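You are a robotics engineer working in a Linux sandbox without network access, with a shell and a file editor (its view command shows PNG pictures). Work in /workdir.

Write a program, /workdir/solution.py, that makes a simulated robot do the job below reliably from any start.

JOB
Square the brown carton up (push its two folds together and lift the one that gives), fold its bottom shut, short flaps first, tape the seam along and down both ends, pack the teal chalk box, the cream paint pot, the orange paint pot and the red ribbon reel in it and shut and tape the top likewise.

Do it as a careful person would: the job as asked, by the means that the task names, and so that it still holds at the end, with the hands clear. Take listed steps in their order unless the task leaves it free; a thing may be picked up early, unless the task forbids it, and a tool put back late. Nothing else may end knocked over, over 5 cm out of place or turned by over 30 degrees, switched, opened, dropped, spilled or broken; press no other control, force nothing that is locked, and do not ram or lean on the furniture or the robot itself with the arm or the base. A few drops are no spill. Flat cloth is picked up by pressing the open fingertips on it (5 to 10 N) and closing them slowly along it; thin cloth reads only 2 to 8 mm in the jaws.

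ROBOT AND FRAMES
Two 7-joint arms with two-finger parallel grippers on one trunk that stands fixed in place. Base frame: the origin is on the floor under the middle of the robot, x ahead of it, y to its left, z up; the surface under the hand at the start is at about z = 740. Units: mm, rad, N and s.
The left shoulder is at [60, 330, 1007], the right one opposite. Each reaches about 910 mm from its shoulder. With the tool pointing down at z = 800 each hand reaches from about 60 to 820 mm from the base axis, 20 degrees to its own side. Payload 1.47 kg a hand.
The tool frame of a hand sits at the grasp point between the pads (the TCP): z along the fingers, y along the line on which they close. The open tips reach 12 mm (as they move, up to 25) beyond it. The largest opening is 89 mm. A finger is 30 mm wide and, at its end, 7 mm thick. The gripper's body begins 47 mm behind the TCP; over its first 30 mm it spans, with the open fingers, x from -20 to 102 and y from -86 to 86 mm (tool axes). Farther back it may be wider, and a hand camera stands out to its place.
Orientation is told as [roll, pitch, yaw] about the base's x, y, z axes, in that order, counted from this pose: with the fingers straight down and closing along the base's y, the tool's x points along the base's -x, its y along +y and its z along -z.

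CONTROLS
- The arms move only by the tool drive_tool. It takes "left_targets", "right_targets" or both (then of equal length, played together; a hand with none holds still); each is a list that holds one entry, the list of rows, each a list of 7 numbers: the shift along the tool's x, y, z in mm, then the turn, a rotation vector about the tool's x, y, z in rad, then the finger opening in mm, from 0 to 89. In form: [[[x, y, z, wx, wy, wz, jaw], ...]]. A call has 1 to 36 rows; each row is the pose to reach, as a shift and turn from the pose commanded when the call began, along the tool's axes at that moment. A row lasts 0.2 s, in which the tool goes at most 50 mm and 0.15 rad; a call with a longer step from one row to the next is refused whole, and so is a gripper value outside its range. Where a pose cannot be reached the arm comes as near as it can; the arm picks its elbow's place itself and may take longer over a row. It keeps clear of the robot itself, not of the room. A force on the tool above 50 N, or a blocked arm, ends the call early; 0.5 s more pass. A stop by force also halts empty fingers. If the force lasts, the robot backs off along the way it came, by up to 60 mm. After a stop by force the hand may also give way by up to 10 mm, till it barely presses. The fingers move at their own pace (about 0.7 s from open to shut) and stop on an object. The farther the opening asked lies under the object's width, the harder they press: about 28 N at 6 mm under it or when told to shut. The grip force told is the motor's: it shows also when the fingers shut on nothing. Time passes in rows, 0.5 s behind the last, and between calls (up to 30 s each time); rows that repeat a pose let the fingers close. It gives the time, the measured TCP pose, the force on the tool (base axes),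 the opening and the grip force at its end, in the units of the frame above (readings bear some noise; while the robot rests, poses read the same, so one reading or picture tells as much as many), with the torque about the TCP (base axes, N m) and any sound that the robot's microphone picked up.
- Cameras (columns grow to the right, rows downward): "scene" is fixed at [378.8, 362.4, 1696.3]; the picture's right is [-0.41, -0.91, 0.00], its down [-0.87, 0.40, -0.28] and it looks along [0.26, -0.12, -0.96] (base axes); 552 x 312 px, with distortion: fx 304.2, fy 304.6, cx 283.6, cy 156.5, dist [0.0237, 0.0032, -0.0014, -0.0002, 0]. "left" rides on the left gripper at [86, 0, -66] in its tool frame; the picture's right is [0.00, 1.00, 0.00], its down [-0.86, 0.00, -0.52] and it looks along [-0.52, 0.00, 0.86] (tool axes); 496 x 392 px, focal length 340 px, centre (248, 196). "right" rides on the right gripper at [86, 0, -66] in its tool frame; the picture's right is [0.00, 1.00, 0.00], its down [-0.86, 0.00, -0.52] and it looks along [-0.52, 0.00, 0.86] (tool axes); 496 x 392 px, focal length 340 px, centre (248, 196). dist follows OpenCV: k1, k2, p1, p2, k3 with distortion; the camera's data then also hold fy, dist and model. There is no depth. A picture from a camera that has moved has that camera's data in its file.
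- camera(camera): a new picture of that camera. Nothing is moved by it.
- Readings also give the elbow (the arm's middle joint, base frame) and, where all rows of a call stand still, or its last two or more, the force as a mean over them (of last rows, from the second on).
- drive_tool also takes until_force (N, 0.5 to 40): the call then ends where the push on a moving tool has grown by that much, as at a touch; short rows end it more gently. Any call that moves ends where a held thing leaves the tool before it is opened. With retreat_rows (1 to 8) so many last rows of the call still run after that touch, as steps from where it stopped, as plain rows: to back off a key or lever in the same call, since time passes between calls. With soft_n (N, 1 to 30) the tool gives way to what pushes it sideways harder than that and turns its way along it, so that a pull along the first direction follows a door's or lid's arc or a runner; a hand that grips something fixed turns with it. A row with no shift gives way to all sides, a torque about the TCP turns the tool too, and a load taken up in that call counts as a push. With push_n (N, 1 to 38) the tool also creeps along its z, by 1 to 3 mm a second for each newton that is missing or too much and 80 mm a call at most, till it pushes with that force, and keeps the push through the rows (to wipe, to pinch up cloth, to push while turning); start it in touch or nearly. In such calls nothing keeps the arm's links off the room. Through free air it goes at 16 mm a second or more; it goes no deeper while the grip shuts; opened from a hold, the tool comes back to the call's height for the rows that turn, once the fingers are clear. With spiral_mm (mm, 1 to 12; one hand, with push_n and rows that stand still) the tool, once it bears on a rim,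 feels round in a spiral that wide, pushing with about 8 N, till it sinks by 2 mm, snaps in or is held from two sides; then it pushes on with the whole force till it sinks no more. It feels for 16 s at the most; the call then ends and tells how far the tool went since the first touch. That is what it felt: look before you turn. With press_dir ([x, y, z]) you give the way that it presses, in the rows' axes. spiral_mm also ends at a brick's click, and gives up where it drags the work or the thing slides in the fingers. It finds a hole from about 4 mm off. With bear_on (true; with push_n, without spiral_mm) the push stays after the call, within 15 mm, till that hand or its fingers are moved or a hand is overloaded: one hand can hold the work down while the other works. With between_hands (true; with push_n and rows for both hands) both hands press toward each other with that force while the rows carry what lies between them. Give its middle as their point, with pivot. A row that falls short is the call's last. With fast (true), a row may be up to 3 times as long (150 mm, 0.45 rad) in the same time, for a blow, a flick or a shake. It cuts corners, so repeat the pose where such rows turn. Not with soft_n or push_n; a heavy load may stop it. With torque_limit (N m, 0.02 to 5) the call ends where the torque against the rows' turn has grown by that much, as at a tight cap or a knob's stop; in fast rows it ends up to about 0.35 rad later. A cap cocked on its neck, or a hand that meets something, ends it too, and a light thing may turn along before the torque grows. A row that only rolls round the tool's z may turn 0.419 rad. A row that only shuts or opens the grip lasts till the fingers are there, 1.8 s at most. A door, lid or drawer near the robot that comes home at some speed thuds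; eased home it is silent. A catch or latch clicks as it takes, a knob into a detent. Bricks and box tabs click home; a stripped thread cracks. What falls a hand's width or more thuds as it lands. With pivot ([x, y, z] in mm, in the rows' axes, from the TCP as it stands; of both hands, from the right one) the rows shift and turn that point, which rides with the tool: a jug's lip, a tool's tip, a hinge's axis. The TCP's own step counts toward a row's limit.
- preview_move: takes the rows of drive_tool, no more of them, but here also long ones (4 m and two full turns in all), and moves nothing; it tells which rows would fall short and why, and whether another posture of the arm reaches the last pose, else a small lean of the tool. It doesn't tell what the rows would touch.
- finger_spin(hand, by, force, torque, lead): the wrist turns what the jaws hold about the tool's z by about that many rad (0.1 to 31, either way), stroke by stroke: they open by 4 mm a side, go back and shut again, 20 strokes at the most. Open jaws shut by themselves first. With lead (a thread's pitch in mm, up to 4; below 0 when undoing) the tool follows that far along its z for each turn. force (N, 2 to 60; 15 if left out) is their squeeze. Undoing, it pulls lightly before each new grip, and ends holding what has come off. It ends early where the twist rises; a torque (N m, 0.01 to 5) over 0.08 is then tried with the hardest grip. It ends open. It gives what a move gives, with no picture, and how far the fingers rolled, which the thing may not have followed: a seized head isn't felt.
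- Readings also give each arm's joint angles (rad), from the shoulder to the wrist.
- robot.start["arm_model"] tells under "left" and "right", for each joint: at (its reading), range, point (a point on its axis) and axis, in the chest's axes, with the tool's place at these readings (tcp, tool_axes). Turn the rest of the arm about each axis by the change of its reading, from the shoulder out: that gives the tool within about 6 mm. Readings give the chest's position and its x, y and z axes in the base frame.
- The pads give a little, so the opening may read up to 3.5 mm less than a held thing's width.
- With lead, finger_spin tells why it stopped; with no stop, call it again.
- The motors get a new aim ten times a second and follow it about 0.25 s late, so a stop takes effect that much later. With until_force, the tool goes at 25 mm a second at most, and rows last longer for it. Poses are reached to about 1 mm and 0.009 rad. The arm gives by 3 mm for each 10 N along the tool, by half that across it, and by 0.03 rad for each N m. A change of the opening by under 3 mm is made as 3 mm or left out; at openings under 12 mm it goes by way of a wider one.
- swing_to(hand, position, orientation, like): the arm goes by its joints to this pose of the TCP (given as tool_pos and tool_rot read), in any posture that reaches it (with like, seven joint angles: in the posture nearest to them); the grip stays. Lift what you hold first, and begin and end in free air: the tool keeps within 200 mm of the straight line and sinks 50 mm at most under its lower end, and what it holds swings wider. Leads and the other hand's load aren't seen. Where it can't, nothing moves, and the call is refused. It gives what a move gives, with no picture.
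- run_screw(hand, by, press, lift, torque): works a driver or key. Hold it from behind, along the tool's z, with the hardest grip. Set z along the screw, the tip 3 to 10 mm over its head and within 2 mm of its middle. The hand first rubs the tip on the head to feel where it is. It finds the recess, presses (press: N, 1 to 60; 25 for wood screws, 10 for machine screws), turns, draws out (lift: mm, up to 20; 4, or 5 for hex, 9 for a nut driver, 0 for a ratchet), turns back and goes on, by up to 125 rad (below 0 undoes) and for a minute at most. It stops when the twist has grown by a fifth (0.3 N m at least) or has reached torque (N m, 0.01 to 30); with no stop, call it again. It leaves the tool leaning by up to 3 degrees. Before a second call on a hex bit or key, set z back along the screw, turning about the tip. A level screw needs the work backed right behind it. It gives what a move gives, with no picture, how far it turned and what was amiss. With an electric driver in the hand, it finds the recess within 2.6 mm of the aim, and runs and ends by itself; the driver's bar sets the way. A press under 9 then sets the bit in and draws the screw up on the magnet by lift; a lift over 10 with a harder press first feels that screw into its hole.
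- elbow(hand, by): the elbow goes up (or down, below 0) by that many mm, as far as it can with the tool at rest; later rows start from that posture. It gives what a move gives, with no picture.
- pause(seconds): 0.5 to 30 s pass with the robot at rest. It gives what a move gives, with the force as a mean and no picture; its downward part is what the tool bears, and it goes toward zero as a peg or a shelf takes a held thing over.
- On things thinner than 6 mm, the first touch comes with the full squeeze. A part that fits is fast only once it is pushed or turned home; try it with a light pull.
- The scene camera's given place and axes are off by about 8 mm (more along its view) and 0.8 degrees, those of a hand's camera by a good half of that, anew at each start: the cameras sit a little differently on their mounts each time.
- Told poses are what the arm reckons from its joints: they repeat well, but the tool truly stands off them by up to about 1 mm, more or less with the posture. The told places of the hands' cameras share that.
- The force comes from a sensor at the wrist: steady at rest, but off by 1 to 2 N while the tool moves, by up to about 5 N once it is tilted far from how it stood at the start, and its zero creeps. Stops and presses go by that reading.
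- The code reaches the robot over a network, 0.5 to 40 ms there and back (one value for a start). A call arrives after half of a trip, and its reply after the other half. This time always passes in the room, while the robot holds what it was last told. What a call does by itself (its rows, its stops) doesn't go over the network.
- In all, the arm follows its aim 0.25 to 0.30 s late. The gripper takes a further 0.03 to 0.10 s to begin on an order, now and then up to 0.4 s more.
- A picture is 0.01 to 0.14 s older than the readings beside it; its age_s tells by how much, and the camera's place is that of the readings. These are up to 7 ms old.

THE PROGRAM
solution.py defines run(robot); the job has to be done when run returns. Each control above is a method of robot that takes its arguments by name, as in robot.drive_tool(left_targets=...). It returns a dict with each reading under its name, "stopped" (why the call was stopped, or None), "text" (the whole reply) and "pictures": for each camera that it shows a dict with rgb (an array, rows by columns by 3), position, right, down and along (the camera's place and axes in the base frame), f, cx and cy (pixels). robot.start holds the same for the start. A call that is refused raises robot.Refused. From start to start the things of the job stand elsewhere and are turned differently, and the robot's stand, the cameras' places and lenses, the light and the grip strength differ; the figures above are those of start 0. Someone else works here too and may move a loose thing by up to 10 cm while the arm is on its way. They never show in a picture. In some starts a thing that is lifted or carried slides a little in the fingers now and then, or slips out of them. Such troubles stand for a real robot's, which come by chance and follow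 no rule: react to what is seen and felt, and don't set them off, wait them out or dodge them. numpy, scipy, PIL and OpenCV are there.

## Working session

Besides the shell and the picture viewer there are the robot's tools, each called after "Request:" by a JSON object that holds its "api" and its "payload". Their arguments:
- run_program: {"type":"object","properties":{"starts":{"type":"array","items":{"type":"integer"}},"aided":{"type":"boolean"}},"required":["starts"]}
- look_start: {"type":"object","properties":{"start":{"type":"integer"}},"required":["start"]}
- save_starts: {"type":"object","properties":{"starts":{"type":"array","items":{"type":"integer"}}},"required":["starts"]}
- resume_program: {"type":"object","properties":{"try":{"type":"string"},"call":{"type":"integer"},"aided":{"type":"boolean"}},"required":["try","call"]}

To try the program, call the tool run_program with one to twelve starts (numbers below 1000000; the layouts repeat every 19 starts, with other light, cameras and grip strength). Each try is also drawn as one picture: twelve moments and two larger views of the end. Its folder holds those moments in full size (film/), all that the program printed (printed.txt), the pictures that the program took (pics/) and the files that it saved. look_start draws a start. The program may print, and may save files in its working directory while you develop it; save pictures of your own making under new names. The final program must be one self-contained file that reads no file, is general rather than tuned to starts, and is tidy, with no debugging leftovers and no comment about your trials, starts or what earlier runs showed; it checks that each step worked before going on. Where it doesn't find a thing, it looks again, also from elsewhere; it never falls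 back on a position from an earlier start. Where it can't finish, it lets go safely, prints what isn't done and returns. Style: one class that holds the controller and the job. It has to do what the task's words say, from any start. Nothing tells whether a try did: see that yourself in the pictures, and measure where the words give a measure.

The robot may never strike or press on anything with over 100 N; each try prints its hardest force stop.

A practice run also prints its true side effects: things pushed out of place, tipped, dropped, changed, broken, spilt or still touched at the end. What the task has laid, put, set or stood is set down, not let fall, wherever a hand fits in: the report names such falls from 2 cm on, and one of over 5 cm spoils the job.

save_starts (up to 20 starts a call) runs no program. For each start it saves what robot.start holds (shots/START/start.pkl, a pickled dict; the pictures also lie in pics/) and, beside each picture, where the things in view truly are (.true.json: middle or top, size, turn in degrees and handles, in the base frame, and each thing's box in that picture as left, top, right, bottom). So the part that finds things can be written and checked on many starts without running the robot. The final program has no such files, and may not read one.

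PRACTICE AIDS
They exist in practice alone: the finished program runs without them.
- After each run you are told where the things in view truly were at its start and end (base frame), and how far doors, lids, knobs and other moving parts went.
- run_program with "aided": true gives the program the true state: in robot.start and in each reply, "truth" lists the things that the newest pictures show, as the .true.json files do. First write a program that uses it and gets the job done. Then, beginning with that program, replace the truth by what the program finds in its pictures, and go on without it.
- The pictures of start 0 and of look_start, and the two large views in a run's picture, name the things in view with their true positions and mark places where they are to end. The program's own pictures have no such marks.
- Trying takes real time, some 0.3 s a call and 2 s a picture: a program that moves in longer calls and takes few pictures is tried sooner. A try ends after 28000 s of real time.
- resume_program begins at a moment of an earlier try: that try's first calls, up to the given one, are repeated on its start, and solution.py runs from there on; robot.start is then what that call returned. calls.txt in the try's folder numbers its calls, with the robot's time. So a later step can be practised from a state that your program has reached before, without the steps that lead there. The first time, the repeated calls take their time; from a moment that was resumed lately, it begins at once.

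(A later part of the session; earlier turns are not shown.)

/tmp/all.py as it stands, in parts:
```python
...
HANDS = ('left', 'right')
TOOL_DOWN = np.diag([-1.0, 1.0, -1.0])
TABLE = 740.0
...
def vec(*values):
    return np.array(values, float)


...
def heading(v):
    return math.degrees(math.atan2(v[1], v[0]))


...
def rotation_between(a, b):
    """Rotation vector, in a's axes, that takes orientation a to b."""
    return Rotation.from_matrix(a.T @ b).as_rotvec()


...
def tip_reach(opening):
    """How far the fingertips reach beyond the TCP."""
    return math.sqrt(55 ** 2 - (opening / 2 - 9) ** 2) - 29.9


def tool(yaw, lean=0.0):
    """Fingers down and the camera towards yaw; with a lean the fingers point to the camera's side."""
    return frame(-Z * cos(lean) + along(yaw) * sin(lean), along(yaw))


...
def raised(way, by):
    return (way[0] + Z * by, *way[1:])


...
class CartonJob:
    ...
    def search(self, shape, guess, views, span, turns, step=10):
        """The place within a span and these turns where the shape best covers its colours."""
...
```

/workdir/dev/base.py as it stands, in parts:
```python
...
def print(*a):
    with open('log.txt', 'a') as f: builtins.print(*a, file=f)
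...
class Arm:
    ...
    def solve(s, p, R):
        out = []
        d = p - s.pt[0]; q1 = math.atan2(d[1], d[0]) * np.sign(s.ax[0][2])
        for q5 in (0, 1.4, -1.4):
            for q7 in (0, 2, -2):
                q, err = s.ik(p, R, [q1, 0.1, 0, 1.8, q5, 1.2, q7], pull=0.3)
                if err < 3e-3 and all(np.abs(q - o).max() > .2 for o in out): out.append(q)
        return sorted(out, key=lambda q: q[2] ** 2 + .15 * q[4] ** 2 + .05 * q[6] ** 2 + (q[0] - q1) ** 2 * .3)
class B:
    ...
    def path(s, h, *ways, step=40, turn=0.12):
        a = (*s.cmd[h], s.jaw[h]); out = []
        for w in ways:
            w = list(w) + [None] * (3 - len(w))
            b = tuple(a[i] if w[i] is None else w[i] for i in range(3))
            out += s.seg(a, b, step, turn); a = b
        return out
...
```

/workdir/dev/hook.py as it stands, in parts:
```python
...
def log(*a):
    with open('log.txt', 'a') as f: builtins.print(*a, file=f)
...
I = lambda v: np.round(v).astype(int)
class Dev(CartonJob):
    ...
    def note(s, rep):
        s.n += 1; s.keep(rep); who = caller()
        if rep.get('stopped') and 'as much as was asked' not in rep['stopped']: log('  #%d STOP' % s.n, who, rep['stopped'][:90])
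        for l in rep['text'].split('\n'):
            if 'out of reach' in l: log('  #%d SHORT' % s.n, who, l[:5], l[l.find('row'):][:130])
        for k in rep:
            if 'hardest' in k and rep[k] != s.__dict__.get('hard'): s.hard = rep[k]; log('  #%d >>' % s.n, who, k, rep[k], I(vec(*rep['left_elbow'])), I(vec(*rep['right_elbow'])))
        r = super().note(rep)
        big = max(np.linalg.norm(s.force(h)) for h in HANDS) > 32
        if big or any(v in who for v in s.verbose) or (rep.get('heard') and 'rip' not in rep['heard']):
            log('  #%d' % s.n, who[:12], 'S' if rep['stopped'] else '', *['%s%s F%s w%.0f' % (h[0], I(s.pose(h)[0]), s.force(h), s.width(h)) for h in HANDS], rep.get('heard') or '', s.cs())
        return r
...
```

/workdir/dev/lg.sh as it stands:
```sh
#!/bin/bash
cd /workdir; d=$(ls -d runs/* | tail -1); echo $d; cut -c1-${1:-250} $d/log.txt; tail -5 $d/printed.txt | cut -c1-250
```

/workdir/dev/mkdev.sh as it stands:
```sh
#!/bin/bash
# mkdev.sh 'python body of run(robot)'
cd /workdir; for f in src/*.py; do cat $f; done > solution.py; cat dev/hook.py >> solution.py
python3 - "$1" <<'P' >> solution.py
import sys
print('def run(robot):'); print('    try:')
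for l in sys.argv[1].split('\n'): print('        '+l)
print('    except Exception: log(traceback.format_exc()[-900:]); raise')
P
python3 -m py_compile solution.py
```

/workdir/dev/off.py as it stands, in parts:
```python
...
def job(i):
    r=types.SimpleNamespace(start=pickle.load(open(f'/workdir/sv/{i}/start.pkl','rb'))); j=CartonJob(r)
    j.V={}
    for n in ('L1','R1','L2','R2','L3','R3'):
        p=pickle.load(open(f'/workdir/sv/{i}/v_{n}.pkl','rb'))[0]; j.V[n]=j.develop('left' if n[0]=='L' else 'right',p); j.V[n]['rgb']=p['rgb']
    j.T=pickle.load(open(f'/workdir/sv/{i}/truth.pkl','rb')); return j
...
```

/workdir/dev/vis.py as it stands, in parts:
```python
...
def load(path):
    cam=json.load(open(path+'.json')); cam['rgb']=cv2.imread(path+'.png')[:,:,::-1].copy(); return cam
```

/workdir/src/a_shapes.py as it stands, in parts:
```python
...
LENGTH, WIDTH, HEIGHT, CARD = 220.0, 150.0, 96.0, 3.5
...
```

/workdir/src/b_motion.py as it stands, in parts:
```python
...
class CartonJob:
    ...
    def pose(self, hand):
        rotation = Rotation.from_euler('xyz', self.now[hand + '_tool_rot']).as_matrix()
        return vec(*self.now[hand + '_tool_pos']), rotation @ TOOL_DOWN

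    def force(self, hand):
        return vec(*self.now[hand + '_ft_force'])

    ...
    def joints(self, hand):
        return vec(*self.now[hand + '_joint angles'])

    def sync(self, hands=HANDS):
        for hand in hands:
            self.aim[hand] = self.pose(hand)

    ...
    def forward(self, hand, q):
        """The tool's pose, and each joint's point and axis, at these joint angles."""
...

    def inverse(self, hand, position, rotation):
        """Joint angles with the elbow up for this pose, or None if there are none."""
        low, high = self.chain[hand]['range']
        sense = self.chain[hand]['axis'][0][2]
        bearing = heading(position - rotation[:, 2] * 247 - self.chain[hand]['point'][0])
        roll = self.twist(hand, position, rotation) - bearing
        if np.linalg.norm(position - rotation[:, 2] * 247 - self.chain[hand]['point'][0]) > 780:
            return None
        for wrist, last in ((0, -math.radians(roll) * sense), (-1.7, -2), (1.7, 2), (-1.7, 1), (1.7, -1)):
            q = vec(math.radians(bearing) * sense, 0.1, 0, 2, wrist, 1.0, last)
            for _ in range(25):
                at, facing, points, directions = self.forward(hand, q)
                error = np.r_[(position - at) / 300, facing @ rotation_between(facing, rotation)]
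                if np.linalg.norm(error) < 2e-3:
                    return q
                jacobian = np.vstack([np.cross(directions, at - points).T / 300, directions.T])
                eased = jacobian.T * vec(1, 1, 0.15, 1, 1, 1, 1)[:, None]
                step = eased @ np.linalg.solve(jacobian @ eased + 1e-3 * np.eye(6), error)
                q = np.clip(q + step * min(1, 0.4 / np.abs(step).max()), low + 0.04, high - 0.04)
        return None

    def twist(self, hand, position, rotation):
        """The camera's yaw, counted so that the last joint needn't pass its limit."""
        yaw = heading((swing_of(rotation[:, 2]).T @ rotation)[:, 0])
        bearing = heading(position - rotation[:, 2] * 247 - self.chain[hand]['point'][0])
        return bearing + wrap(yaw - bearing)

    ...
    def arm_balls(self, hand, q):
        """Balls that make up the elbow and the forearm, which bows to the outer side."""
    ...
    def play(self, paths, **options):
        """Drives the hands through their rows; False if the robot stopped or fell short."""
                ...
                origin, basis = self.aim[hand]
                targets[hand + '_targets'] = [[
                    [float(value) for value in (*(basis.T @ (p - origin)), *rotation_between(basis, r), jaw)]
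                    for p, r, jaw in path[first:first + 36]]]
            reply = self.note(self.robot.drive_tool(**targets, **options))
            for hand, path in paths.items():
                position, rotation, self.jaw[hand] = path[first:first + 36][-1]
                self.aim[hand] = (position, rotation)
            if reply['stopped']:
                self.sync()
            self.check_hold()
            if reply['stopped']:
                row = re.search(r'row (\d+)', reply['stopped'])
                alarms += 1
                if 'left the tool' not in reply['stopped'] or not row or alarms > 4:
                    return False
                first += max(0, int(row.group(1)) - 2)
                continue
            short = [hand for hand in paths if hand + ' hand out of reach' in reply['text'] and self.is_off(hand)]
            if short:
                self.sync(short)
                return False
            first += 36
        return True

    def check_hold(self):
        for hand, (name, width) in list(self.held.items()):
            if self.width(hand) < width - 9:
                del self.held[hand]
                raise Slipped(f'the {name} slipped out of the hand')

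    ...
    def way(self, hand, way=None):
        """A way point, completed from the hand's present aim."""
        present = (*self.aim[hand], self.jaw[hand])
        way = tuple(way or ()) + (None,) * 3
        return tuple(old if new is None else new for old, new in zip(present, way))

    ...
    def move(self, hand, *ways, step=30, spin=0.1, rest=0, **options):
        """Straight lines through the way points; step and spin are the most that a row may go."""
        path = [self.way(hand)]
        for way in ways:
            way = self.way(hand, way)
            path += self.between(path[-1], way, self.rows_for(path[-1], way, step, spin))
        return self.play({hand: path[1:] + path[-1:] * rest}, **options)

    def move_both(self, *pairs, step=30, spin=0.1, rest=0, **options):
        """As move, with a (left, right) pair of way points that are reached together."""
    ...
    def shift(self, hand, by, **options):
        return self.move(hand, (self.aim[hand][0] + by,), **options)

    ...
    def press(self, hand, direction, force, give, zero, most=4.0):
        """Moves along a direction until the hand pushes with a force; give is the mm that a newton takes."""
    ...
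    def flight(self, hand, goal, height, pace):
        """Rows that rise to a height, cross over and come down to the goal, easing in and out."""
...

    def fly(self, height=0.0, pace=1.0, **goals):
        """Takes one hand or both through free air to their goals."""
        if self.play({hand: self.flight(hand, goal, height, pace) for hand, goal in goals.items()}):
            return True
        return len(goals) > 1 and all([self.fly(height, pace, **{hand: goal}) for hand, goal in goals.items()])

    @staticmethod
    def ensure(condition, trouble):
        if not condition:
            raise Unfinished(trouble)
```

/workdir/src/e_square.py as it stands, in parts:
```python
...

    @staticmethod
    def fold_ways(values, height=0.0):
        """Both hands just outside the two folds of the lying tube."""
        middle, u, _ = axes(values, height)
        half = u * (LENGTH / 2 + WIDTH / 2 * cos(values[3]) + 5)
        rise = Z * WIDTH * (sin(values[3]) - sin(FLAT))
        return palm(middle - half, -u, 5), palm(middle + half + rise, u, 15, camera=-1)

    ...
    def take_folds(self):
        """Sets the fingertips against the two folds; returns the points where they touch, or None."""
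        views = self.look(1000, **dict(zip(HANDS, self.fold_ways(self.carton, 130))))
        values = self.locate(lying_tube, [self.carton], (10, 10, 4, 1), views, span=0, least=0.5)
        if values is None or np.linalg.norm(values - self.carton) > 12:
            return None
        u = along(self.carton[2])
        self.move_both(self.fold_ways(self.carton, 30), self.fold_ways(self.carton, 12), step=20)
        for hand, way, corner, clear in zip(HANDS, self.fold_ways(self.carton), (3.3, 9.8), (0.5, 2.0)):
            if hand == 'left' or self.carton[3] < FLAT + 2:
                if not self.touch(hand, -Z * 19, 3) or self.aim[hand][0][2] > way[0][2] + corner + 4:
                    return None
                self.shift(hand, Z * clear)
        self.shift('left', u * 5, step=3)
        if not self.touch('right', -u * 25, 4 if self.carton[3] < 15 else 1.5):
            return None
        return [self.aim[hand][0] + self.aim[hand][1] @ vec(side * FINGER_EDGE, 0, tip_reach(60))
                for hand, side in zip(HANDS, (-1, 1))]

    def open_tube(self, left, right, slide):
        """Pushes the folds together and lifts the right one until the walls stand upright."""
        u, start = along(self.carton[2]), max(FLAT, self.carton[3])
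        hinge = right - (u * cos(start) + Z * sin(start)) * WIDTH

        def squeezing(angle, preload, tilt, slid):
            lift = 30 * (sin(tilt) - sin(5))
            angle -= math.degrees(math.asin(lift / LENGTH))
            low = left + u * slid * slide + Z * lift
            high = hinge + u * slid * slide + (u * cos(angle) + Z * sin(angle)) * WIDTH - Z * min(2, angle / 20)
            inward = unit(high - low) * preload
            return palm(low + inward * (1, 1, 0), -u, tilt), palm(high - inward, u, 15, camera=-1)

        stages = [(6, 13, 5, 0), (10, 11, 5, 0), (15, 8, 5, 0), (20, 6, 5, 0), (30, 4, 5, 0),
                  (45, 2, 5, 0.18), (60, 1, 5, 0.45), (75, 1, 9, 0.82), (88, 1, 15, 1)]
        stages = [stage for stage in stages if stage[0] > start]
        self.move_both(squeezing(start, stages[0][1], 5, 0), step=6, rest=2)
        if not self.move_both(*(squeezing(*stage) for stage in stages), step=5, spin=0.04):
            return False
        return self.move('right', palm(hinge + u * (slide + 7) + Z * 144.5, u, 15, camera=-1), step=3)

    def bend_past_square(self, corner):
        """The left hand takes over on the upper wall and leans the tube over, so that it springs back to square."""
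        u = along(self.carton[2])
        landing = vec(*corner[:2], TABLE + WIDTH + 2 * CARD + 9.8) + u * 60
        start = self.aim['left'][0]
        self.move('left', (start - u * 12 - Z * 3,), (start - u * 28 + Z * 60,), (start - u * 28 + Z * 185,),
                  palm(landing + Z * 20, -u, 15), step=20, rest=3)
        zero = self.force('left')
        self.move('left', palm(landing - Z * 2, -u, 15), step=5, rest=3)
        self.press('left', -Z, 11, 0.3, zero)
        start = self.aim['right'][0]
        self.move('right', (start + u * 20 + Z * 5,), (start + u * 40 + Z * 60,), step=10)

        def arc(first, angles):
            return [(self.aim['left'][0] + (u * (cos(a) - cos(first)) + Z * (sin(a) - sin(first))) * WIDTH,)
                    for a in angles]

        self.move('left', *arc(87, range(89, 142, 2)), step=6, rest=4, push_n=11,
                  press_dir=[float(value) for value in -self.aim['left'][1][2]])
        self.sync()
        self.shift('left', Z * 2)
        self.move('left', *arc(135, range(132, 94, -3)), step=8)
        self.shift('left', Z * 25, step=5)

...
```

```bash
cd /workdir; dev/lg.sh 180
```

```text
runs/052_start1
#22 survey [492.3  -5.6 -94.6   2. ] 236.0 474.0 (695.0, -6.0, 6) tea[-1  0 -1] cre[ 0 -1  0] ora[-1  0  0] red[-1  0  0] gun[ 0 -1  0]
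#22 place_for_blank [420.  24. -90.]
#36 find_carton lying_tube [425.6  23.3 -91.3   2. ] [0.97] C[427  99 742] y-91 t0 lW=2
#36 place_for_blank [425.6  23.3 -91.3]
#46 take_folds 372.3420955355641 0.91
  #47 open_tube<sq  l[431 225 763] F[-0.1 24.9  2. ] w60 r[ 421 -180  766] F[ -2.3 -24.5   3.8] w62  C[428  98 742] y-91 t0 lW=2
  #48 STOP open_tube<square_up stopped in row 25 (right hand): the held thing left the tool; the commanded pose is now th
  #48 open_tube<sq S l[431 200 762] F[ 0.2  1.5 -0.4] w60 r[ 422 -151  878] F[-0.2 -1.9 -0.3] w60  C[427  71 742] y-91 t0 lW=51
  #49 open_tube<sq  l[432 143 764] F[ 0.3 13.   1.3] w60 r[ 423 -132  910] F[ -0.2 -10.3   3.9] w61  C[428  10 745] y-91 t2 lW=87
  #50 open_tube<sq  l[432 143 764] F[ 0.3 13.3  1.3] w60 r[ 424 -131  909] F[ -0.8 -11.1   8. ] w62  C[428  10 746] y-91 t2 lW=87
  #51 bend_past_sq  l[428  79 944] F[-0.2 -0.1  0. ] w60 r[ 423 -128  910] F[ 0.1 -2.1  6.5] w61  C[427  13 742] y-91 t0 lW=86
  #52 bend_past_sq  l[428  79 922] F[-0.2 -0.1  0. ] w60 r[ 423 -128  910] F[ 0.2 -2.1  6.5] w61  C[427  13 742] y-91 t0 lW=86
  #53 bend_past_sq  l[428  78 921] F[-1.4  0.1  5.2] w60 r[ 423 -128  910] F[ 0.4 -2.3  6.5] w61  C[427  13 742] y-91 t0 lW=86
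  #54 bend_past_sq  l[430  78 920] F[-0.1  0.1  7.3] w61 r[ 423 -128  910] F[ 0.4 -2.4  6.5] w61  C[427  13 742] y-91 t0 lW=86
  #55 bend_past_sq  l[430  78 920] F[-0.3 -0.5  9.3] w62 r[ 423 -128  910] F[ 0.5 -2.2  6.6] w61  C[427  13 742] y-91 t0 lW=86
  #56 bend_past_sq  l[430  78 920] F[-0.2 -0.2  9.4] w62 r[ 423 -128  910] F[ 0.4 -2.1  6.4] w61  C[427  13 742] y-91 t0 lW=86
  #57 bend_past_sq  l[430  78 920] F[-0.4 -0.4 10.3] w61 r[ 423 -128  910] F[ 0.2 -2.2  6.5] w61  C[427  13 742] y-91 t0 lW=86
  #58 STOP bend_past_square<square_up stopped in row 3 (right hand): the held thing left the tool; the commanded pose is now the
  #58 bend_past_sq S l[430  77 920] F[ 0.2 -0.2 -0.1] w59 r[ 421 -146  910] F[-0.1  0.  -0.1] w60  C[428  31 742] y-91 t0 lW=59
  #59 bend_past_sq  l[430  77 920] F[ 0.2 -0.3 -0.1] w59 r[ 421 -168  966] F[ 0.1 -0.2 -0.2] w60  C[428  31 742] y-91 t0 lW=36
  #60 bend_past_sq  l[433 201 785] F[ 0.  -0.1 -0.1] w59 r[ 420 -168  965] F[-0.2 -0.4  0. ] w60  C[428  31 742] y-91 t0 lW=36
  #61 bend_past_sq  l[433 201 786] F[ 0.   0.  -0.1] w59 r[ 420 -168  965] F[-0.1 -0.4  0.1] w60  C[428  31 742] y-91 t0 lW=36
  #62 bend_past_sq  l[430 110 830] F[-0.2  0.  -0.1] w59 r[ 420 -168  965] F[-0.2 -0.5 -0.1] w60  C[428  31 742] y-91 t0 lW=36
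  #63 bend_past_sq  l[431 111 854] F[-0.3  0.  -0.2] w59 r[ 420 -168  965] F[-0.4 -0.4  0.1] w60  C[428  31 742] y-91 t0 lW=36
#67 find_carton lying_tube [427.1 -30.3 -91.1  36.4] [0.23, 0.95] lW=36
#75 take_folds None 0.90
#79 find_carton lying_tube [427.1 -35.7 -91.2  33.6] [0.84, 0.85] lW=33
#87 take_folds 328.24931744377756 0.95
  #88 open_tube<sq  l[431 150 763] F[ 0.4  0.2 -0.1] w60 r[ 423 -208  844] F[-0.3  0.  -0.2] w60  C[428  22 742] y-91 t0 lW=29
  #89 open_tube<sq  l[431 154 765] F[ 0.2 -0.5  0.4] w60 r[426 -92 911] F[ 0.  -0.3 -0.4] w60  C[428  22 742] y-91 t0 lW=29
  #90 open_tube<sq  l[431 154 765] F[ 0.1 -0.3  0.2] w60 r[426 -92 908] F[-0.1 -0.3 -0.3] w60  C[428  22 742] y-91 t0 lW=29
  #91 STOP bend_past_square<square_up stopped in row 9 (left hand): the arm was blocked (forearm on something outside); the comm
  #91 bend_past_sq S l[430 182 859] F[ 0.  -0.4 -0.1] w60 r[426 -92 908] F[ 0.  -0.5 -0.1] w60  C[428  22 742] y-91 t0 lW=29
  #92 bend_past_sq  l[430  95 921] F[-0.2  0.  -0.3] w60 r[426 -92 908] F[ 0.2 -0.4  0. ] w60  C[428  22 742] y-91 t0 lW=29
  #93 bend_past_sq  l[430  95 918] F[-0.2 -0.2 -0.2] w60 r[426 -92 908] F[ 0.  -0.4  0. ] w60  C[428  22 742] y-91 t0 lW=29
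  #94 bend_past_sq  l[430  95 915] F[-0.1 -0.2  0.2] w60 r[426 -92 908] F[ 0.1 -0.4  0. ] w60  C[428  22 742] y-91 t0 lW=29
  #95 bend_past_sq  l[430  95 911] F[-0.2 -0.1  0. ] w60 r[426 -92 908] F[ 0.  -0.4  0. ] w60  C[428  22 742] y-91 t0 lW=29
  #96 bend_past_sq  l[430  95 908] F[ 0.1 -0.3 -0.3] w60 r[426 -92 908] F[ 0.  -0.5  0.1] w60  C[428  22 742] y-91 t0 lW=29
  #97 bend_past_sq  l[430  95 905] F[ 0.1 -0.1 -0.3] w60 r[426 -92 908] F[ 0.  -0.3 -0.2] w60  C[428  22 742] y-91 t0 lW=29
  #98 bend_past_sq  l[430  95 902] F[-0.2 -0.5 -0.2] w60 r[426 -92 908] F[ 0.  -0.4 -0.1] w60  C[428  22 742] y-91 t0 lW=29
  #99 bend_past_sq  l[430  95 898] F[ 0.1  0.  -0.2] w60 r[426 -92 908] F[ 0.  -0.5  0. ] w60  C[428  22 742] y-91 t0 lW=29
  #100 bend_past_sq  l[430  95 898] F[0.1 0.2 0.2] w60 r[ 424 -133  968] F[ 0.  -0.4  0.1] w60  C[428  22 742] y-91 t0 lW=29
  #101 bend_past_sq  l[433 218 764] F[-1.5 -3.2  5.5] w60 r[ 424 -133  968] F[-0.1 -0.1 -0.1] w60  C[428  22 742] y-91 t0 lW=29
  #102 bend_past_sq  l[432 220 765] F[-0.3 -0.2  1. ] w60 r[ 425 -133  968] F[-0.1 -0.2 -0.4] w60  C[428  22 742] y-91 t0 lW=29
  #103 bend_past_sq  l[431 129 808] F[ 0.6 -0.2 -0.2] w60 r[ 425 -133  968] F[ 0.2 -0.1 -0.2] w60  C[428  22 742] y-91 t0 lW=29
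  #104 bend_past_sq  l[431 129 832] F[-0.1 -0.2 -0.4] w60 r[ 425 -133  968] F[ 0.3 -0.3 -0.5] w60  C[428  22 742] y-91 t0 lW=29
  #106 STOP find_carton<square_up stopped in row 4 (left hand): the arm was blocked (forearm on something outside); the comm
  #106 >> find_carton<square_up hardest press of base, trunk or arm so far 58 N [  95  373 1300] [  84 -455 1276]
  #107 STOP find_carton<square_up stopped in row 4 (left hand): the arm was blocked (forearm on something outside); the comm
  #107 >> find_carton<square_up hardest press of base, trunk or arm so far 69 N [  86  373 1300] [  84 -455 1276]
#110 find_carton lying_tube [426.3 -43.9 -91.6  28.8] [0.13, 0.89] C[428  22 742] y-91 t0 lW=29
  #111 STOP take_folds<square_up stopped in row 4 (left hand): the arm was blocked (forearm on something outside); the comm
  #111 >> take_folds<square_up hardest press of base, trunk or arm so far 80 N [  76  374 1301] [  80 -345 1304]
  #112 STOP take_folds<square_up stopped in row 5 (left hand): the arm was blocked (forearm on something outside); the comm
#120 take_folds 354.19515174015714 0.95
  #121 open_tube<sq  l[431 147 763] F[0.7 7.3 1.7] w60 r[ 421 -240  835] F[-1.6 -7.   3.8] w60  C[428  20 742] y-91 t0 lW=29
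  #122 open_tube<sq  l[431 154 765] F[ 0.6  7.9 -1.2] w60 r[ 425 -120  911] F[-0.6 -7.6  1.6] w60  C[427  14 743] y-91 t1 lW=89
  #123 open_tube<sq  l[431 154 765] F[ 0.4  8.9 -1.4] w60 r[ 425 -119  910] F[-2.7 -7.9  6.7] w61  C[428  14 743] y-91 t1 lW=89
  #124 STOP bend_past_square<square_up stopped in row 13 (left hand): the arm was blocked (forearm on something outside); the com
  #124 bend_past_sq S l[430 175 928] F[ 0.3  0.2 -0.3] w60 r[ 425 -115  910] F[-0.2 -0.1 -0.6] w60  C[428  81 742] y-91 t0 lW=39
  #125 bend_past_sq  l[429  91 922] F[ 0.3  0.  -0.2] w60 r[ 425 -116  910] F[-0.2 -0.3 -0.5] w60  C[428  81 742] y-91 t0 lW=39
  #126 bend_past_sq  l[429  91 918] F[ 0.6 -0.2  0. ] w60 r[ 425 -116  910] F[-0.1 -0.3 -0.3] w60  C[428  81 742] y-91 t0 lW=39
  #127 bend_past_sq  l[428  90 915] F[ 0.3 -0.1 -0.2] w60 r[ 425 -116  910] F[ 0.  -0.3 -0.5] w60  C[428  81 742] y-91 t0 lW=39
  #128 bend_past_sq  l[428  90 912] F[ 0.4  0.3 -0.1] w60 r[ 425 -116  910] F[-0.1 -0.4 -0.5] w60  C[428  81 742] y-91 t0 lW=39
  #129 bend_past_sq  l[429  90 909] F[ 0.5 -0.1 -0.1] w60 r[ 425 -116  910] F[ 0.1 -0.3 -0.4] w60  C[428  81 742] y-91 t0 lW=39
  #130 bend_past_sq  l[429  90 906] F[ 0.3 -0.1 -0.1] w60 r[ 425 -116  910] F[-0.1 -0.2 -0.5] w60  C[428  81 742] y-91 t0 lW=39
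  #131 bend_past_sq  l[429  90 903] F[ 0.1 -0.2 -0.1] w60 r[ 425 -116  910] F[ 0.  -0.1 -0.5] w60  C[428  81 742] y-91 t0 lW=39
  #132 bend_past_sq  l[429  90 900] F[0.5 0.  0. ] w60 r[ 425 -116  910] F[-0.3 -0.2 -0.5] w60  C[428  81 742] y-91 t0 lW=39
  #133 bend_past_sq  l[429  90 900] F[0.7 0.2 0. ] w60 r[ 423 -156  971] F[-0.4  0.  -0.5] w60  C[428  81 742] y-91 t0 lW=39
  #134 bend_past_sq  l[432 214 765] F[-0.4 -1.5  2.9] w60 r[ 423 -156  970] F[-0.1 -0.7 -0.4] w60  C[428  81 742] y-91 t0 lW=39
  #135 bend_past_sq  l[432 215 765] F[0.6 0.3 0.5] w60 r[ 423 -156  970] F[-0.3 -0.7 -0.5] w60  C[428  81 742] y-91 t0 lW=39
  #136 bend_past_sq  l[430 124 808] F[ 0.3 -0.2  0.1] w60 r[ 423 -156  970] F[-0.4 -0.8 -0.4] w60  C[428  74 742] y-91 t0 lW=28
  #137 bend_past_sq  l[430 124 833] F[ 0.4  0.  -0.4] w60 r[ 423 -156  970] F[-0.3 -0.6 -0.4] w60  C[428  74 742] y-91 t0 lW=28
  #139 STOP find_carton<square_up stopped in row 6 (left hand): the arm was blocked (forearm on something outside); the comm
  #140 STOP find_carton<square_up stopped in row 8 (left hand): the arm was blocked (forearm on something outside); the comm
#143 find_carton lying_tube [426.7   8.5 -91.7  28.7] [0.03, 0.14, 0.94] lW=28
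  #144 STOP take_folds<square_up stopped in row 3 (left hand): the arm was blocked (forearm on something outside); the comm
  #145 STOP take_folds<square_up stopped in row 4 (left hand): the arm was blocked; the commanded pose is now the measured 
  #149 STOP take_folds<square_up stopped in row 3 (left hand): the arm was blocked (forearm on something outside); the comm
  #150 STOP take_folds<square_up stopped in row 3 (left hand): the arm was blocked; the commanded pose is now the measured 
#150 take_folds None 0.90
  #151 STOP rise<square_up stopped in row 3 (left hand): the arm was blocked (forearm on something outside); the comm
  #152 STOP find_carton<square_up stopped in row 3 (left hand): the arm was blocked (forearm on something outside); the comm
  #153 STOP find_carton<square_up stopped in row 5 (left hand): the arm was blocked (forearm on something outside); the comm
#156 find_carton lying_tube [426.2   8.6 -91.8  28.3] [0.94] lW=28
  #157 STOP take_folds<square_up stopped in row 4 (left hand): the arm was blocked (forearm on something outside); the comm
  #158 STOP take_folds<square_up stopped in row 3 (left hand): the arm was blocked (forearm on something outside); the comm
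  #158 >> take_folds<square_up hardest press of base, trunk or arm so far 95 N [  46  373 1301] [  73 -347 1304]
  #162 STOP take_folds<square_up stopped in row 4 (left hand): the arm was blocked (forearm on something outside); the comm
#163 take_folds None 0.88
  #164 STOP rise<square_up stopped in row 3 (left hand): the arm was blocked (forearm on something outside); the comm
  #165 STOP find_carton<square_up stopped in row 7 (left hand): the arm was blocked (forearm on something outside); the comm
  #166 STOP find_carton<square_up stopped in row 4 (left hand): the arm was blocked (forearm on something outside); the comm
#169 find_carton lying_tube [426.6   8.1 -91.5  28.9] [0.89] lW=28
  #170 STOP take_folds<square_up stopped in row 3 (left hand): the arm was blocked (forearm on something outside); the comm
  #171 STOP take_folds<square_up stopped in row 3 (left hand): the arm was blocked (forearm on something outside); the comm
  #175 STOP take_folds<square_up stopped in row 3 (left hand): the arm was blocked (forearm on something outside); the comm
  #176 STOP take_folds<square_up stopped in row 3 (left hand): the arm was blocked (forearm on something outside); the comm
#176 take_folds None 0.97
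  #177 STOP rise<square_up stopped in row 3 (left hand): the arm was blocked (forearm on something outside); the comm
  #178 STOP find_carton<square_up stopped in row 3 (left hand): the arm was blocked; the commanded pose is now the measured 
  #179 STOP find_carton<square_up stopped in row 4 (left hand): the arm was blocked (forearm on something outside); the comm
#182 find_carton lying_tube [426.7   8.2 -91.5  28.9] [0.86] lW=28
  #183 STOP take_folds<square_up stopped in row 3 (left hand): the arm was blocked (forearm on something outside); the comm
  #184 STOP take_folds<square_up stopped in row 3 (left hand): the arm was blocked (forearm on something outside); the comm
  #188 STOP take_folds<square_up stopped in row 3 (left hand): the arm was blocked (forearm on something outside); the comm
#189 take_folds None 0.92
  #191 STOP find_carton<square_up stopped in row 5 (left hand): the arm was blocked (forearm on something outside); the comm
  #192 STOP find_carton<square_up stopped in row 5 (left hand): the arm was blocked; the commanded pose is now the measured 
#195 find_carton lying_tube [426.4   8.  -91.6  28.8] [0.91] lW=28
  #196 STOP take_folds<square_up stopped in row 3 (left hand): the arm was blocked (forearm on something outside); the comm
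  #197 STOP take_folds<square_up stopped in row 3 (left hand): the arm was blocked (forearm on something outside); the comm
  #201 STOP take_folds<square_up stopped in row 3 (left hand): the arm was blocked (forearm on something outside); the comm
  #202 STOP take_folds<square_up stopped in row 3 (left hand): the arm was blocked (forearm on something outside); the comm
#202 take_folds None 0.96
  #203 STOP rise<square_up stopped in row 3 (left hand): the arm was blocked (forearm on something outside); the comm
  #204 STOP find_carton<square_up stopped in row 5 (left hand): the arm was blocked (forearm on something outside); the comm
  #205 STOP find_carton<square_up stopped in row 5 (left hand): the arm was blocked (forearm on something outside); the comm
#208 find_carton lying_tube [426.5   8.  -91.5  28.6] [0.94] lW=28
Stopped: the carton didn't open. Not done: squaring the carton up, standing it up, creasing the short flaps, shutting the bottom, taping the bottom, turning it over, packing, shutting the top, taping the top.
```

```bash
cd /workdir && python3 - <<'E'
import pickle,glob,numpy as np
np.set_printoptions(precision=2,suppress=True,linewidth=200)
for f in sorted(glob.glob('runs/052_start1/v_*l.pkl'))[:16]:
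    d=pickle.load(open(f,'rb'))[2]
    print(f[-8:-4],np.round(d['left_tool_pos']),np.array(d['left_joint angles']),np.round(d['left_elbow']),'|',np.array(d['right_joint angles']),np.round(d['right_elbow']))
E
sed -n '84,93p' runs/052_start1/calls.txt | cut -c1-200; ls runs/052_start1 | head -5
```

```text
005l [ 500.  220. 1090.] [-0.44 -0.1   0.64  1.78  0.06  1.45  1.76] [  84.  306. 1303.] | [ 0.39  0.04  0.06  1.65 -0.    1.46  2.02] [ 117. -303. 1298.]
008l [ 494.    4. 1080.] [-0.11  0.36  0.97  1.41 -0.3   1.52 -0.73] [ 196.  302. 1270.] | [ 0.54 -0.69 -0.2   2.24 -0.13  1.58  0.38] [ -62. -414. 1265.]
010l [454. 115. 899.] [-0.31 -0.12  0.84  2.38 -0.01  0.69  0.53] [  73.  293. 1302.] | [ 0.54 -0.69 -0.2   2.24 -0.13  1.58  0.38] [ -62. -414. 1265.]
012l [ 388.  300. 1062.] [-0.21 -0.95  0.24  2.65  0.25  0.96 -0.12] [-142.  274. 1219.] | [ 0.54 -0.69 -0.2   2.24 -0.13  1.58  0.38] [ -62. -414. 1265.]
014l [ 578.  300. 1062.] [-0.36 -0.22  0.4   2.16  0.09  0.71 -0.01] [  51.  305. 1303.] | [ 0.54 -0.69 -0.2   2.24 -0.13  1.58  0.38] [ -62. -414. 1265.]
035l [ 396.  164. 1050.] [-0.48 -0.56  0.69  2.19  0.45  1.39  1.8 ] [ -31.  244. 1277.] | [ 0.82 -0.17 -0.33  1.99  0.04  1.28  1.88] [  72. -342. 1304.]
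038l [430. 229. 890.] [-0.52 -0.26  0.73  2.48  0.34  0.86  1.52] [  46.  282. 1300.] | [ 1.31 -0.39 -1.03  2.54 -0.13  0.73 -1.15] [  81. -426. 1288.]
066l [ 401.  144. 1121.] [-0.74 -0.6   0.82  1.93  0.53  1.62  1.77] [ -15.  210. 1269.] | [ 0.77 -0.16 -0.33  1.77  0.05  1.49  1.84] [  73. -341. 1304.]
069l [430. 160. 889.] [-0.87 -0.36  1.23  2.4   0.55  0.92  1.54] [  42.  232. 1287.] | [ 1.22 -0.62 -0.94  2.4  -0.28  1.06 -1.07] [  49. -481. 1263.]
078l [ 403.  109. 1092.] [-0.72 -0.58  0.92  1.96  0.55  1.54  1.85] [ -13.  211. 1270.] | [ 0.76 -0.21 -0.38  1.9   0.02  1.42  1.78] [  63. -355. 1304.]
081l [432. 157. 890.] [-0.84 -0.31  1.21  2.39  0.48  0.9   1.59] [  48.  243. 1292.] | [ 1.22 -0.65 -0.96  2.42 -0.32  1.05 -1.06] [  48. -488. 1259.]
109l [424. 120. 921.] [-1.88  0.24  2.34  2.39  0.04  0.83  1.95] [  86.  373. 1300.] | [ 0.98 -0.14 -0.49  1.74  0.03  1.49  1.89] [  83. -340. 1304.]
114l [423. 123. 991.] [-2.03  0.28  2.54  2.23 -0.03  1.09  2.04] [  69.  378. 1301.] | [ 1.28 -0.75 -1.04  2.44 -0.44  1.07 -0.99] [  52. -516. 1240.]
142l [ 423.  120. 1078.] [-2.25  0.3   2.74  2.04  0.07  1.29  2.05] [  50.  376. 1301.] | [ 1.01 -0.15 -0.52  1.75  0.03  1.49  1.89] [  83. -343. 1304.]
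147l [ 424.  140. 1052.] [-2.32  0.3   2.77  2.11  0.04  1.25  2.  ] [  46.  373. 1301.] | [ 1.39 -0.66 -1.03  2.43 -0.38  1.   -0.91] [  76. -494. 1255.]
155l [ 426.  148. 1075.] [-2.31  0.31  2.76  2.04  0.03  1.33  2.01] [  46.  375. 1301.] | [ 0.88 -0.18 -0.41  1.89  0.03  1.38  1.86] [  74. -347. 1304.]
84 183.3 s drive_tool
85 184.0 s drive_tool
86 185.0 s drive_tool
87 188.1 s drive_tool
88 189.3 s drive_tool
89 195.6 s drive_tool
90 196.4 s drive_tool
91 199.4 s drive_tool
92 204.9 s drive_tool
93 206.5 s drive_tool
calls.txt
film
film.png
log.txt
pics
```

View /workdir/runs/052_start1/film.png

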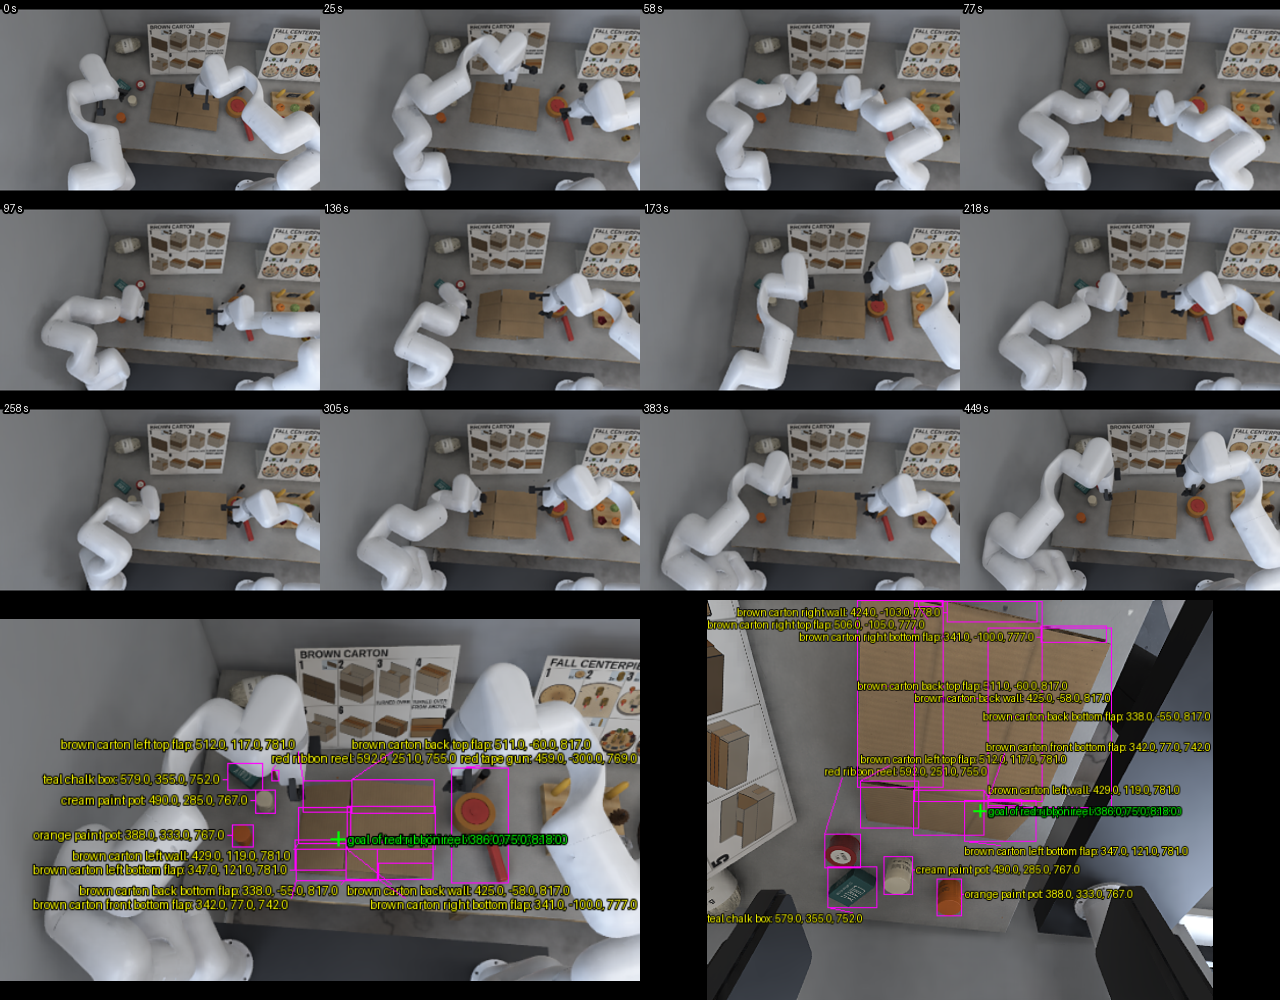

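```bash
cd /workdir
python3 - <<'E'
p='src/b_motion.py'; s=open(p).read()
a=s.index("    def inverse("); b=s.index("    def twist(")
s=s[:a]+'''    def refine(self, hand, position, rotation, q, third=0.15):
        """Joint angles near q for this pose, or None; third is how readily the third joint turns."""
        low, high = self.chain[hand]['range']
        for _ in range(25):
            at, facing, points, directions = self.forward(hand, q)
            error = np.r_[(position - at) / 300, facing @ rotation_between(facing, rotation)]
            if np.linalg.norm(error) < 2e-3:
                return q
            jacobian = np.vstack([np.cross(directions, at - points).T / 300, directions.T])
            eased = jacobian.T * vec(1, 1, third, 1, 1, 1, 1)[:, None]
            step = eased @ np.linalg.solve(jacobian @ eased + 1e-3 * np.eye(6), error)
            q = np.clip(q + step * min(1, 0.4 / np.abs(step).max()), low + 0.04, high - 0.04)
        return None

    def inverse(self, hand, position, rotation):
        """Joint angles with the elbow up for this pose, or None if there are none."""
        sense = self.chain[hand]['axis'][0][2]
        wrist = position - rotation[:, 2] * 247 - self.chain[hand]['point'][0]
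        roll = math.radians(heading(wrist) - self.twist(hand, position, rotation)) * sense
        for fifth, last in ((0, roll), (-1.7, -2), (1.7, 2), (-1.7, 1), (1.7, -1)) if np.linalg.norm(wrist) < 780 else ():
            q = self.refine(hand, position, rotation, vec(math.radians(heading(wrist)) * sense, 0.1, 0, 2, fifth, 1, last))
            if q is not None:
                return q
        return None

'''+s[b:]
s=s.replace('''            if reply['stopped']:
                self.sync()
            self.check_hold()
            if reply['stopped']:
                row = re.search(r'row (\\d+)', reply['stopped'])
                alarms += 1
                if 'left the tool' not in reply['stopped'] or not row or alarms > 4:
                    return False
''','''            resting = {hand: [self.way(hand)] * count for hand in HANDS}
            if reply['stopped']:
                self.sync()
            self.check_hold()
            if reply['stopped']:
                row = re.search(r'row (\\d+)', reply['stopped'])
                alarms += 1
                if 'left the tool' not in reply['stopped'] or not row or alarms > 4:
                    return False
                paths = paths if options else {**resting, **paths}
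''')
a=s.index("    def fly("); b=s.index("    @staticmethod\n    def ensure")
s=s[:a]+'''    def fly(self, height=0.0, pace=1.0, **goals):
        """Takes one hand or both through free air to their goals."""
        if self.play({hand: self.flight(hand, goal, height, pace) for hand, goal in goals.items()}):
            for hand in goals:
                self.straighten(hand)
            return True
        return (len(goals) > 1 and not self.now['stopped']
                and all([self.fly(height, pace, **{hand: goal}) for hand, goal in goals.items()]))

    def straighten(self, hand):
        """Brings the elbow back into the upright plane through shoulder and wrist, from which it drifts."""
        position, rotation = self.aim[hand]
        for _ in range(0 if hand == 'right' and hand in self.held else 6):
            q = self.joints(hand)
            if abs(q[2]) < (0.2 if hand == 'left' else 0.4):
                return
            q = self.refine(hand, position, rotation, q + vec(1, 0, -1, 0, 0, 0, 0) * np.clip(q[2], -0.5, 0.5), 0)
            if q is None:
                return
            try:
                self.note(self.robot.swing_to(
                    hand=hand, position=position.tolist(), like=q.tolist(),
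                    orientation=Rotation.from_matrix(rotation @ TOOL_DOWN).as_euler('xyz').tolist()))
            except self.robot.Refused:
                return
            if self.now['stopped']:
                return self.sync()

'''+s[b:]
open(p,'w').write(s)

p='src/e_square.py'; s=open(p).read()
s=s.replace("self.move_both(self.fold_ways(self.carton, 30), self.fold_ways(self.carton, 12), step=20)","self.move_both(self.fold_ways(self.carton, 30), self.fold_ways(self.carton, 12), step=20)")
s=s.replace('''                self.shift(hand, Z * clear)
        self.shift('left', u * 5, step=3)''','''                self.shift(hand, Z * clear)
            else:
                self.shift(hand, -Z * 2.5)
        self.shift('left', u * 5, step=3)''')
s=s.replace('''        self.move_both(squeezing(start, stages[0][1], 5, 0), step=6, rest=2)
        if not self.move_both(*(squeezing(*stage) for stage in stages), step=5, spin=0.04):
            return False
''','''        stages = [(start, stages[0][1], 5, 0)] * 3 + stages
        if not self.move_both(*(squeezing(*stage) for stage in stages), step=5, spin=0.04):
            return False
''')
a=s.index("        landing = vec(*corner"); b=s.index("        def arc(first")
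s=s[:a]+'''        landing = (vec(*corner[:2], TABLE + WIDTH + 2 * CARD + tip_reach(0)) + u * 38, tool(self.carton[2] + 180), 0)
        start = self.aim['left'][0]
        self.move('left', (start - u * 12 - Z * 3, None, 64), (start - u * 28 + Z * 60,), (start - u * 28 + Z * 185,),
                  raised(landing, 20), step=20, rest=4)
        zero = self.force('left')
        self.move('left', raised(landing, -2), step=5, rest=3)
        if not self.press('left', -Z, 11, 0.3, zero, 1.5):
            return
        start = self.aim['right'][0]
        self.move('right', (start + u * 20 + Z * 5, None, 66), (start + u * 40 + Z * 60,), step=10)

'''+s[b:]
s=s.replace('''step=6, rest=4, push_n=11,
                  press_dir=[float(value) for value in -self.aim['left'][1][2]])''','''step=6, rest=4, push_n=11)''')
open(p,'w').write(s)
p='dev/hook.py'; s=open(p).read()
s=s.replace("        big = max(","""        if s.side:
            m = s.side + 10 - (s.arm_balls('left', s.joints('left')) @ vec(0, 1, 0, 1)).max()
            if m < 15: log('  #%d WALL %.0f' % (s.n, m), who, I(s.joints('left') * 10), I(s.pose('left')[0]))
        if 'straighten' in who: s.swings = s.__dict__.get('swings', 0) + 1
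        big = max(""")
open(p,'w').write(s)
E
cd dev; python3 - <<'E'
from off import *
j=job(1)
for q in ([-1.88,0.24,2.34,2.39,0.04,0.83,1.95],[-2.03,0.28,2.54,2.23,-0.03,1.09,2.04],[-2.32,0.3,2.77,2.11,0.04,1.25,2.]):
    print(j.arm_balls('left',vec(*q))@vec(0,1,0,1))
for q in ([-0.87,-0.36,1.23,2.4,0.55,0.92,1.54],[-0.11,0.36,0.97,1.41,-0.3,1.52,-0.73],[-0.21,-0.95,0.24,2.65,0.25,0.96,-0.12],[-0.56,-0.56,0.69,2.19,0.45,1.39,1.8]):
    q=vec(*q); p,R,_,_=j.forward('left',q)
    while abs(q[2])>.2:
        q2=j.refine('left',p,R,q+vec(1,0,-1,0,0,0,0)*np.clip(q[2],-.5,.5),0); print(q2.round(2).tolist(),j.forward('left',(q+q2)/2)[0]-p,(j.arm_balls('left',q2)@vec(0,1,0,1)).max().round()); q=q2
    print()
E
cd ..; dev/mkdev.sh "j=Dev(robot); j.verbose=('open_tube','bend_past','roll_over','lay_tape','take_gun','fold_flaps','hold_flaps','put_gun','put_in'); j.work()"
```

```text
[390.9 461.  379.9 346.3 253.8 311.3 347.3]
[396.3 464.5 380.6 344.  243.4 298.6 338.3]
[388.5 459.6 380.4 348.7 261.4 319.4 353.1]
[-0.34, -0.16, 0.73, 2.42, 0.27, 0.83, 1.76] [ 1.  -1.3 10.5] 383.0
[0.17, -0.12, 0.23, 2.43, 0.16, 0.81, 1.84] [ 0.4 -0.4  2.5] 404.0
[0.4, -0.12, 0.0, 2.43, 0.12, 0.81, 1.87] [ 0.1 -0.1  0.4] 412.0

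[0.26, 0.26, 0.47, 1.42, -0.12, 1.49, -0.85] [-0.8 -1.4 -6.4] 358.0
[0.65, 0.23, 0.0, 1.42, -0.0, 1.48, -0.92] [-0.1 -0.3 -3.2] 342.0

[0.12, -0.92, 0.0, 2.66, -0.07, 0.94, 0.14] [-2.   0.3  2. ] 445.0

[0.1, -0.41, 0.19, 2.21, 0.17, 1.29, 2.06] [-3.6  0.8 10. ] 417.0
```

```bash
cd /workdir/dev && cat > t10.py <<'E'
from off import *
np.set_printoptions(precision=2)
j=job(1)
def rd(n): return pickle.load(open(f'/workdir/runs/052_start1/v_{n}.pkl','rb'))[2]
def follow(h,q,rows,W):
    for p,R,_ in rows:
        for it in range(3):
            at,fa,pts,dirs=j.forward(h,q)
            e=np.r_[(p-at)/300,fa@rotation_between(fa,R)]; J=np.vstack([np.cross(dirs,at-pts).T/300,dirs.T]); E=J.T*W[:,None]
            q=q+E@np.linalg.solve(J@E+1e-5*np.eye(6),e)
    return q
import glob,os
print([os.path.basename(f)[2:6] for f in sorted(glob.glob('/workdir/runs/052_start1/v_*.pkl'))][:22])
for h,a,b,ht in (('left','005l','008l',1080),('left','008l','010l',0),('left','010l','012l',1080),('left','012l','014l',1080),('left','035l','038l',1000),('left','066l','069l',1000),('right','014l','016r',1080),('right','016r','018r',0),('right','018r','020r',1080),('right','020r','022r',1080),('right','035l','038l',1000)):
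    A,B=rd(a),rd(b); j.now=B; goal=(*j.pose(h),89); qb=j.joints(h); j.now=A; j.sync(); qa=j.joints(h)
    rows=j.flight(h,goal,ht,1)
    print(h,a,qa,'\n  real ',qb,'\n  model',follow(h,qa,rows,np.ones(7)))
E
python3 t10.py
```

```text
['003r', '005l', '008l', '010l', '012l', '014l', '016r', '018r', '020r', '022r', '035l', '036r', '038l', '039r', '066l', '067r', '069l', '070r', '078l', '079r', '081l', '082r']
left 005l [-0.44 -0.1   0.64  1.78  0.06  1.45  1.76] 
  real  [-0.11  0.36  0.97  1.41 -0.3   1.52 -0.73] 
  model [-0.11  0.36  0.97  1.41 -0.3   1.52 -0.73]
left 008l [-0.11  0.36  0.97  1.41 -0.3   1.52 -0.73] 
  real  [-0.31 -0.12  0.84  2.38 -0.01  0.69  0.53] 
  model [-0.35 -0.12  0.88  2.38  0.    0.69  0.53]
left 010l [-0.31 -0.12  0.84  2.38 -0.01  0.69  0.53] 
  real  [-0.21 -0.95  0.24  2.65  0.25  0.96 -0.12] 
  model [-0.2  -0.95  0.23  2.65  0.24  0.96 -0.11]
left 012l [-0.21 -0.95  0.24  2.65  0.25  0.96 -0.12] 
  real  [-0.36 -0.22  0.4   2.16  0.09  0.71 -0.01] 
  model [-0.36 -0.22  0.4   2.16  0.1   0.71 -0.01]
left 035l [-0.48 -0.56  0.69  2.19  0.45  1.39  1.8 ] 
  real  [-0.52 -0.26  0.73  2.48  0.34  0.86  1.52] 
  model [-0.54 -0.26  0.75  2.48  0.35  0.87  1.52]
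left 066l [-0.74 -0.6   0.82  1.93  0.53  1.62  1.77] 
  real  [-0.87 -0.36  1.23  2.4   0.55  0.92  1.54] 
  model [-0.86 -0.35  1.22  2.4   0.53  0.91  1.55]
right 014l [ 0.54 -0.69 -0.2   2.24 -0.13  1.58  0.38] 
  real  [ 0.84  0.07 -0.35  1.63  0.03  1.44 -1.08] 
  model [ 0.87  0.08 -0.38  1.63  0.03  1.44 -1.08]
right 016r [ 0.84  0.07 -0.35  1.63  0.03  1.44 -1.08] 
  real  [ 0.77 -0.12 -0.24  2.35 -0.17  0.76  0.65] 
  model [ 0.82 -0.12 -0.28  2.35 -0.18  0.75  0.66]
right 018r [ 0.77 -0.12 -0.24  2.35 -0.17  0.76  0.65] 
  real  [ 0.8   0.04 -0.26  1.87 -0.31  0.84  0.71] 
  model [ 0.76  0.04 -0.22  1.87 -0.31  0.84  0.71]
right 020r [ 0.8   0.04 -0.26  1.87 -0.31  0.84  0.71] 
  real  [ 0.64 -0.68 -0.48  2.46 -0.5   0.88  0.42] 
  model [ 0.61 -0.67 -0.46  2.46 -0.48  0.87  0.41]
right 035l [ 0.82 -0.17 -0.33  1.99  0.04  1.28  1.88] 
  real  [ 1.31 -0.39 -1.03  2.54 -0.13  0.73 -1.15] 
  model [ 1.28 -0.37 -1.    2.54 -0.09  0.73 -1.18]
```

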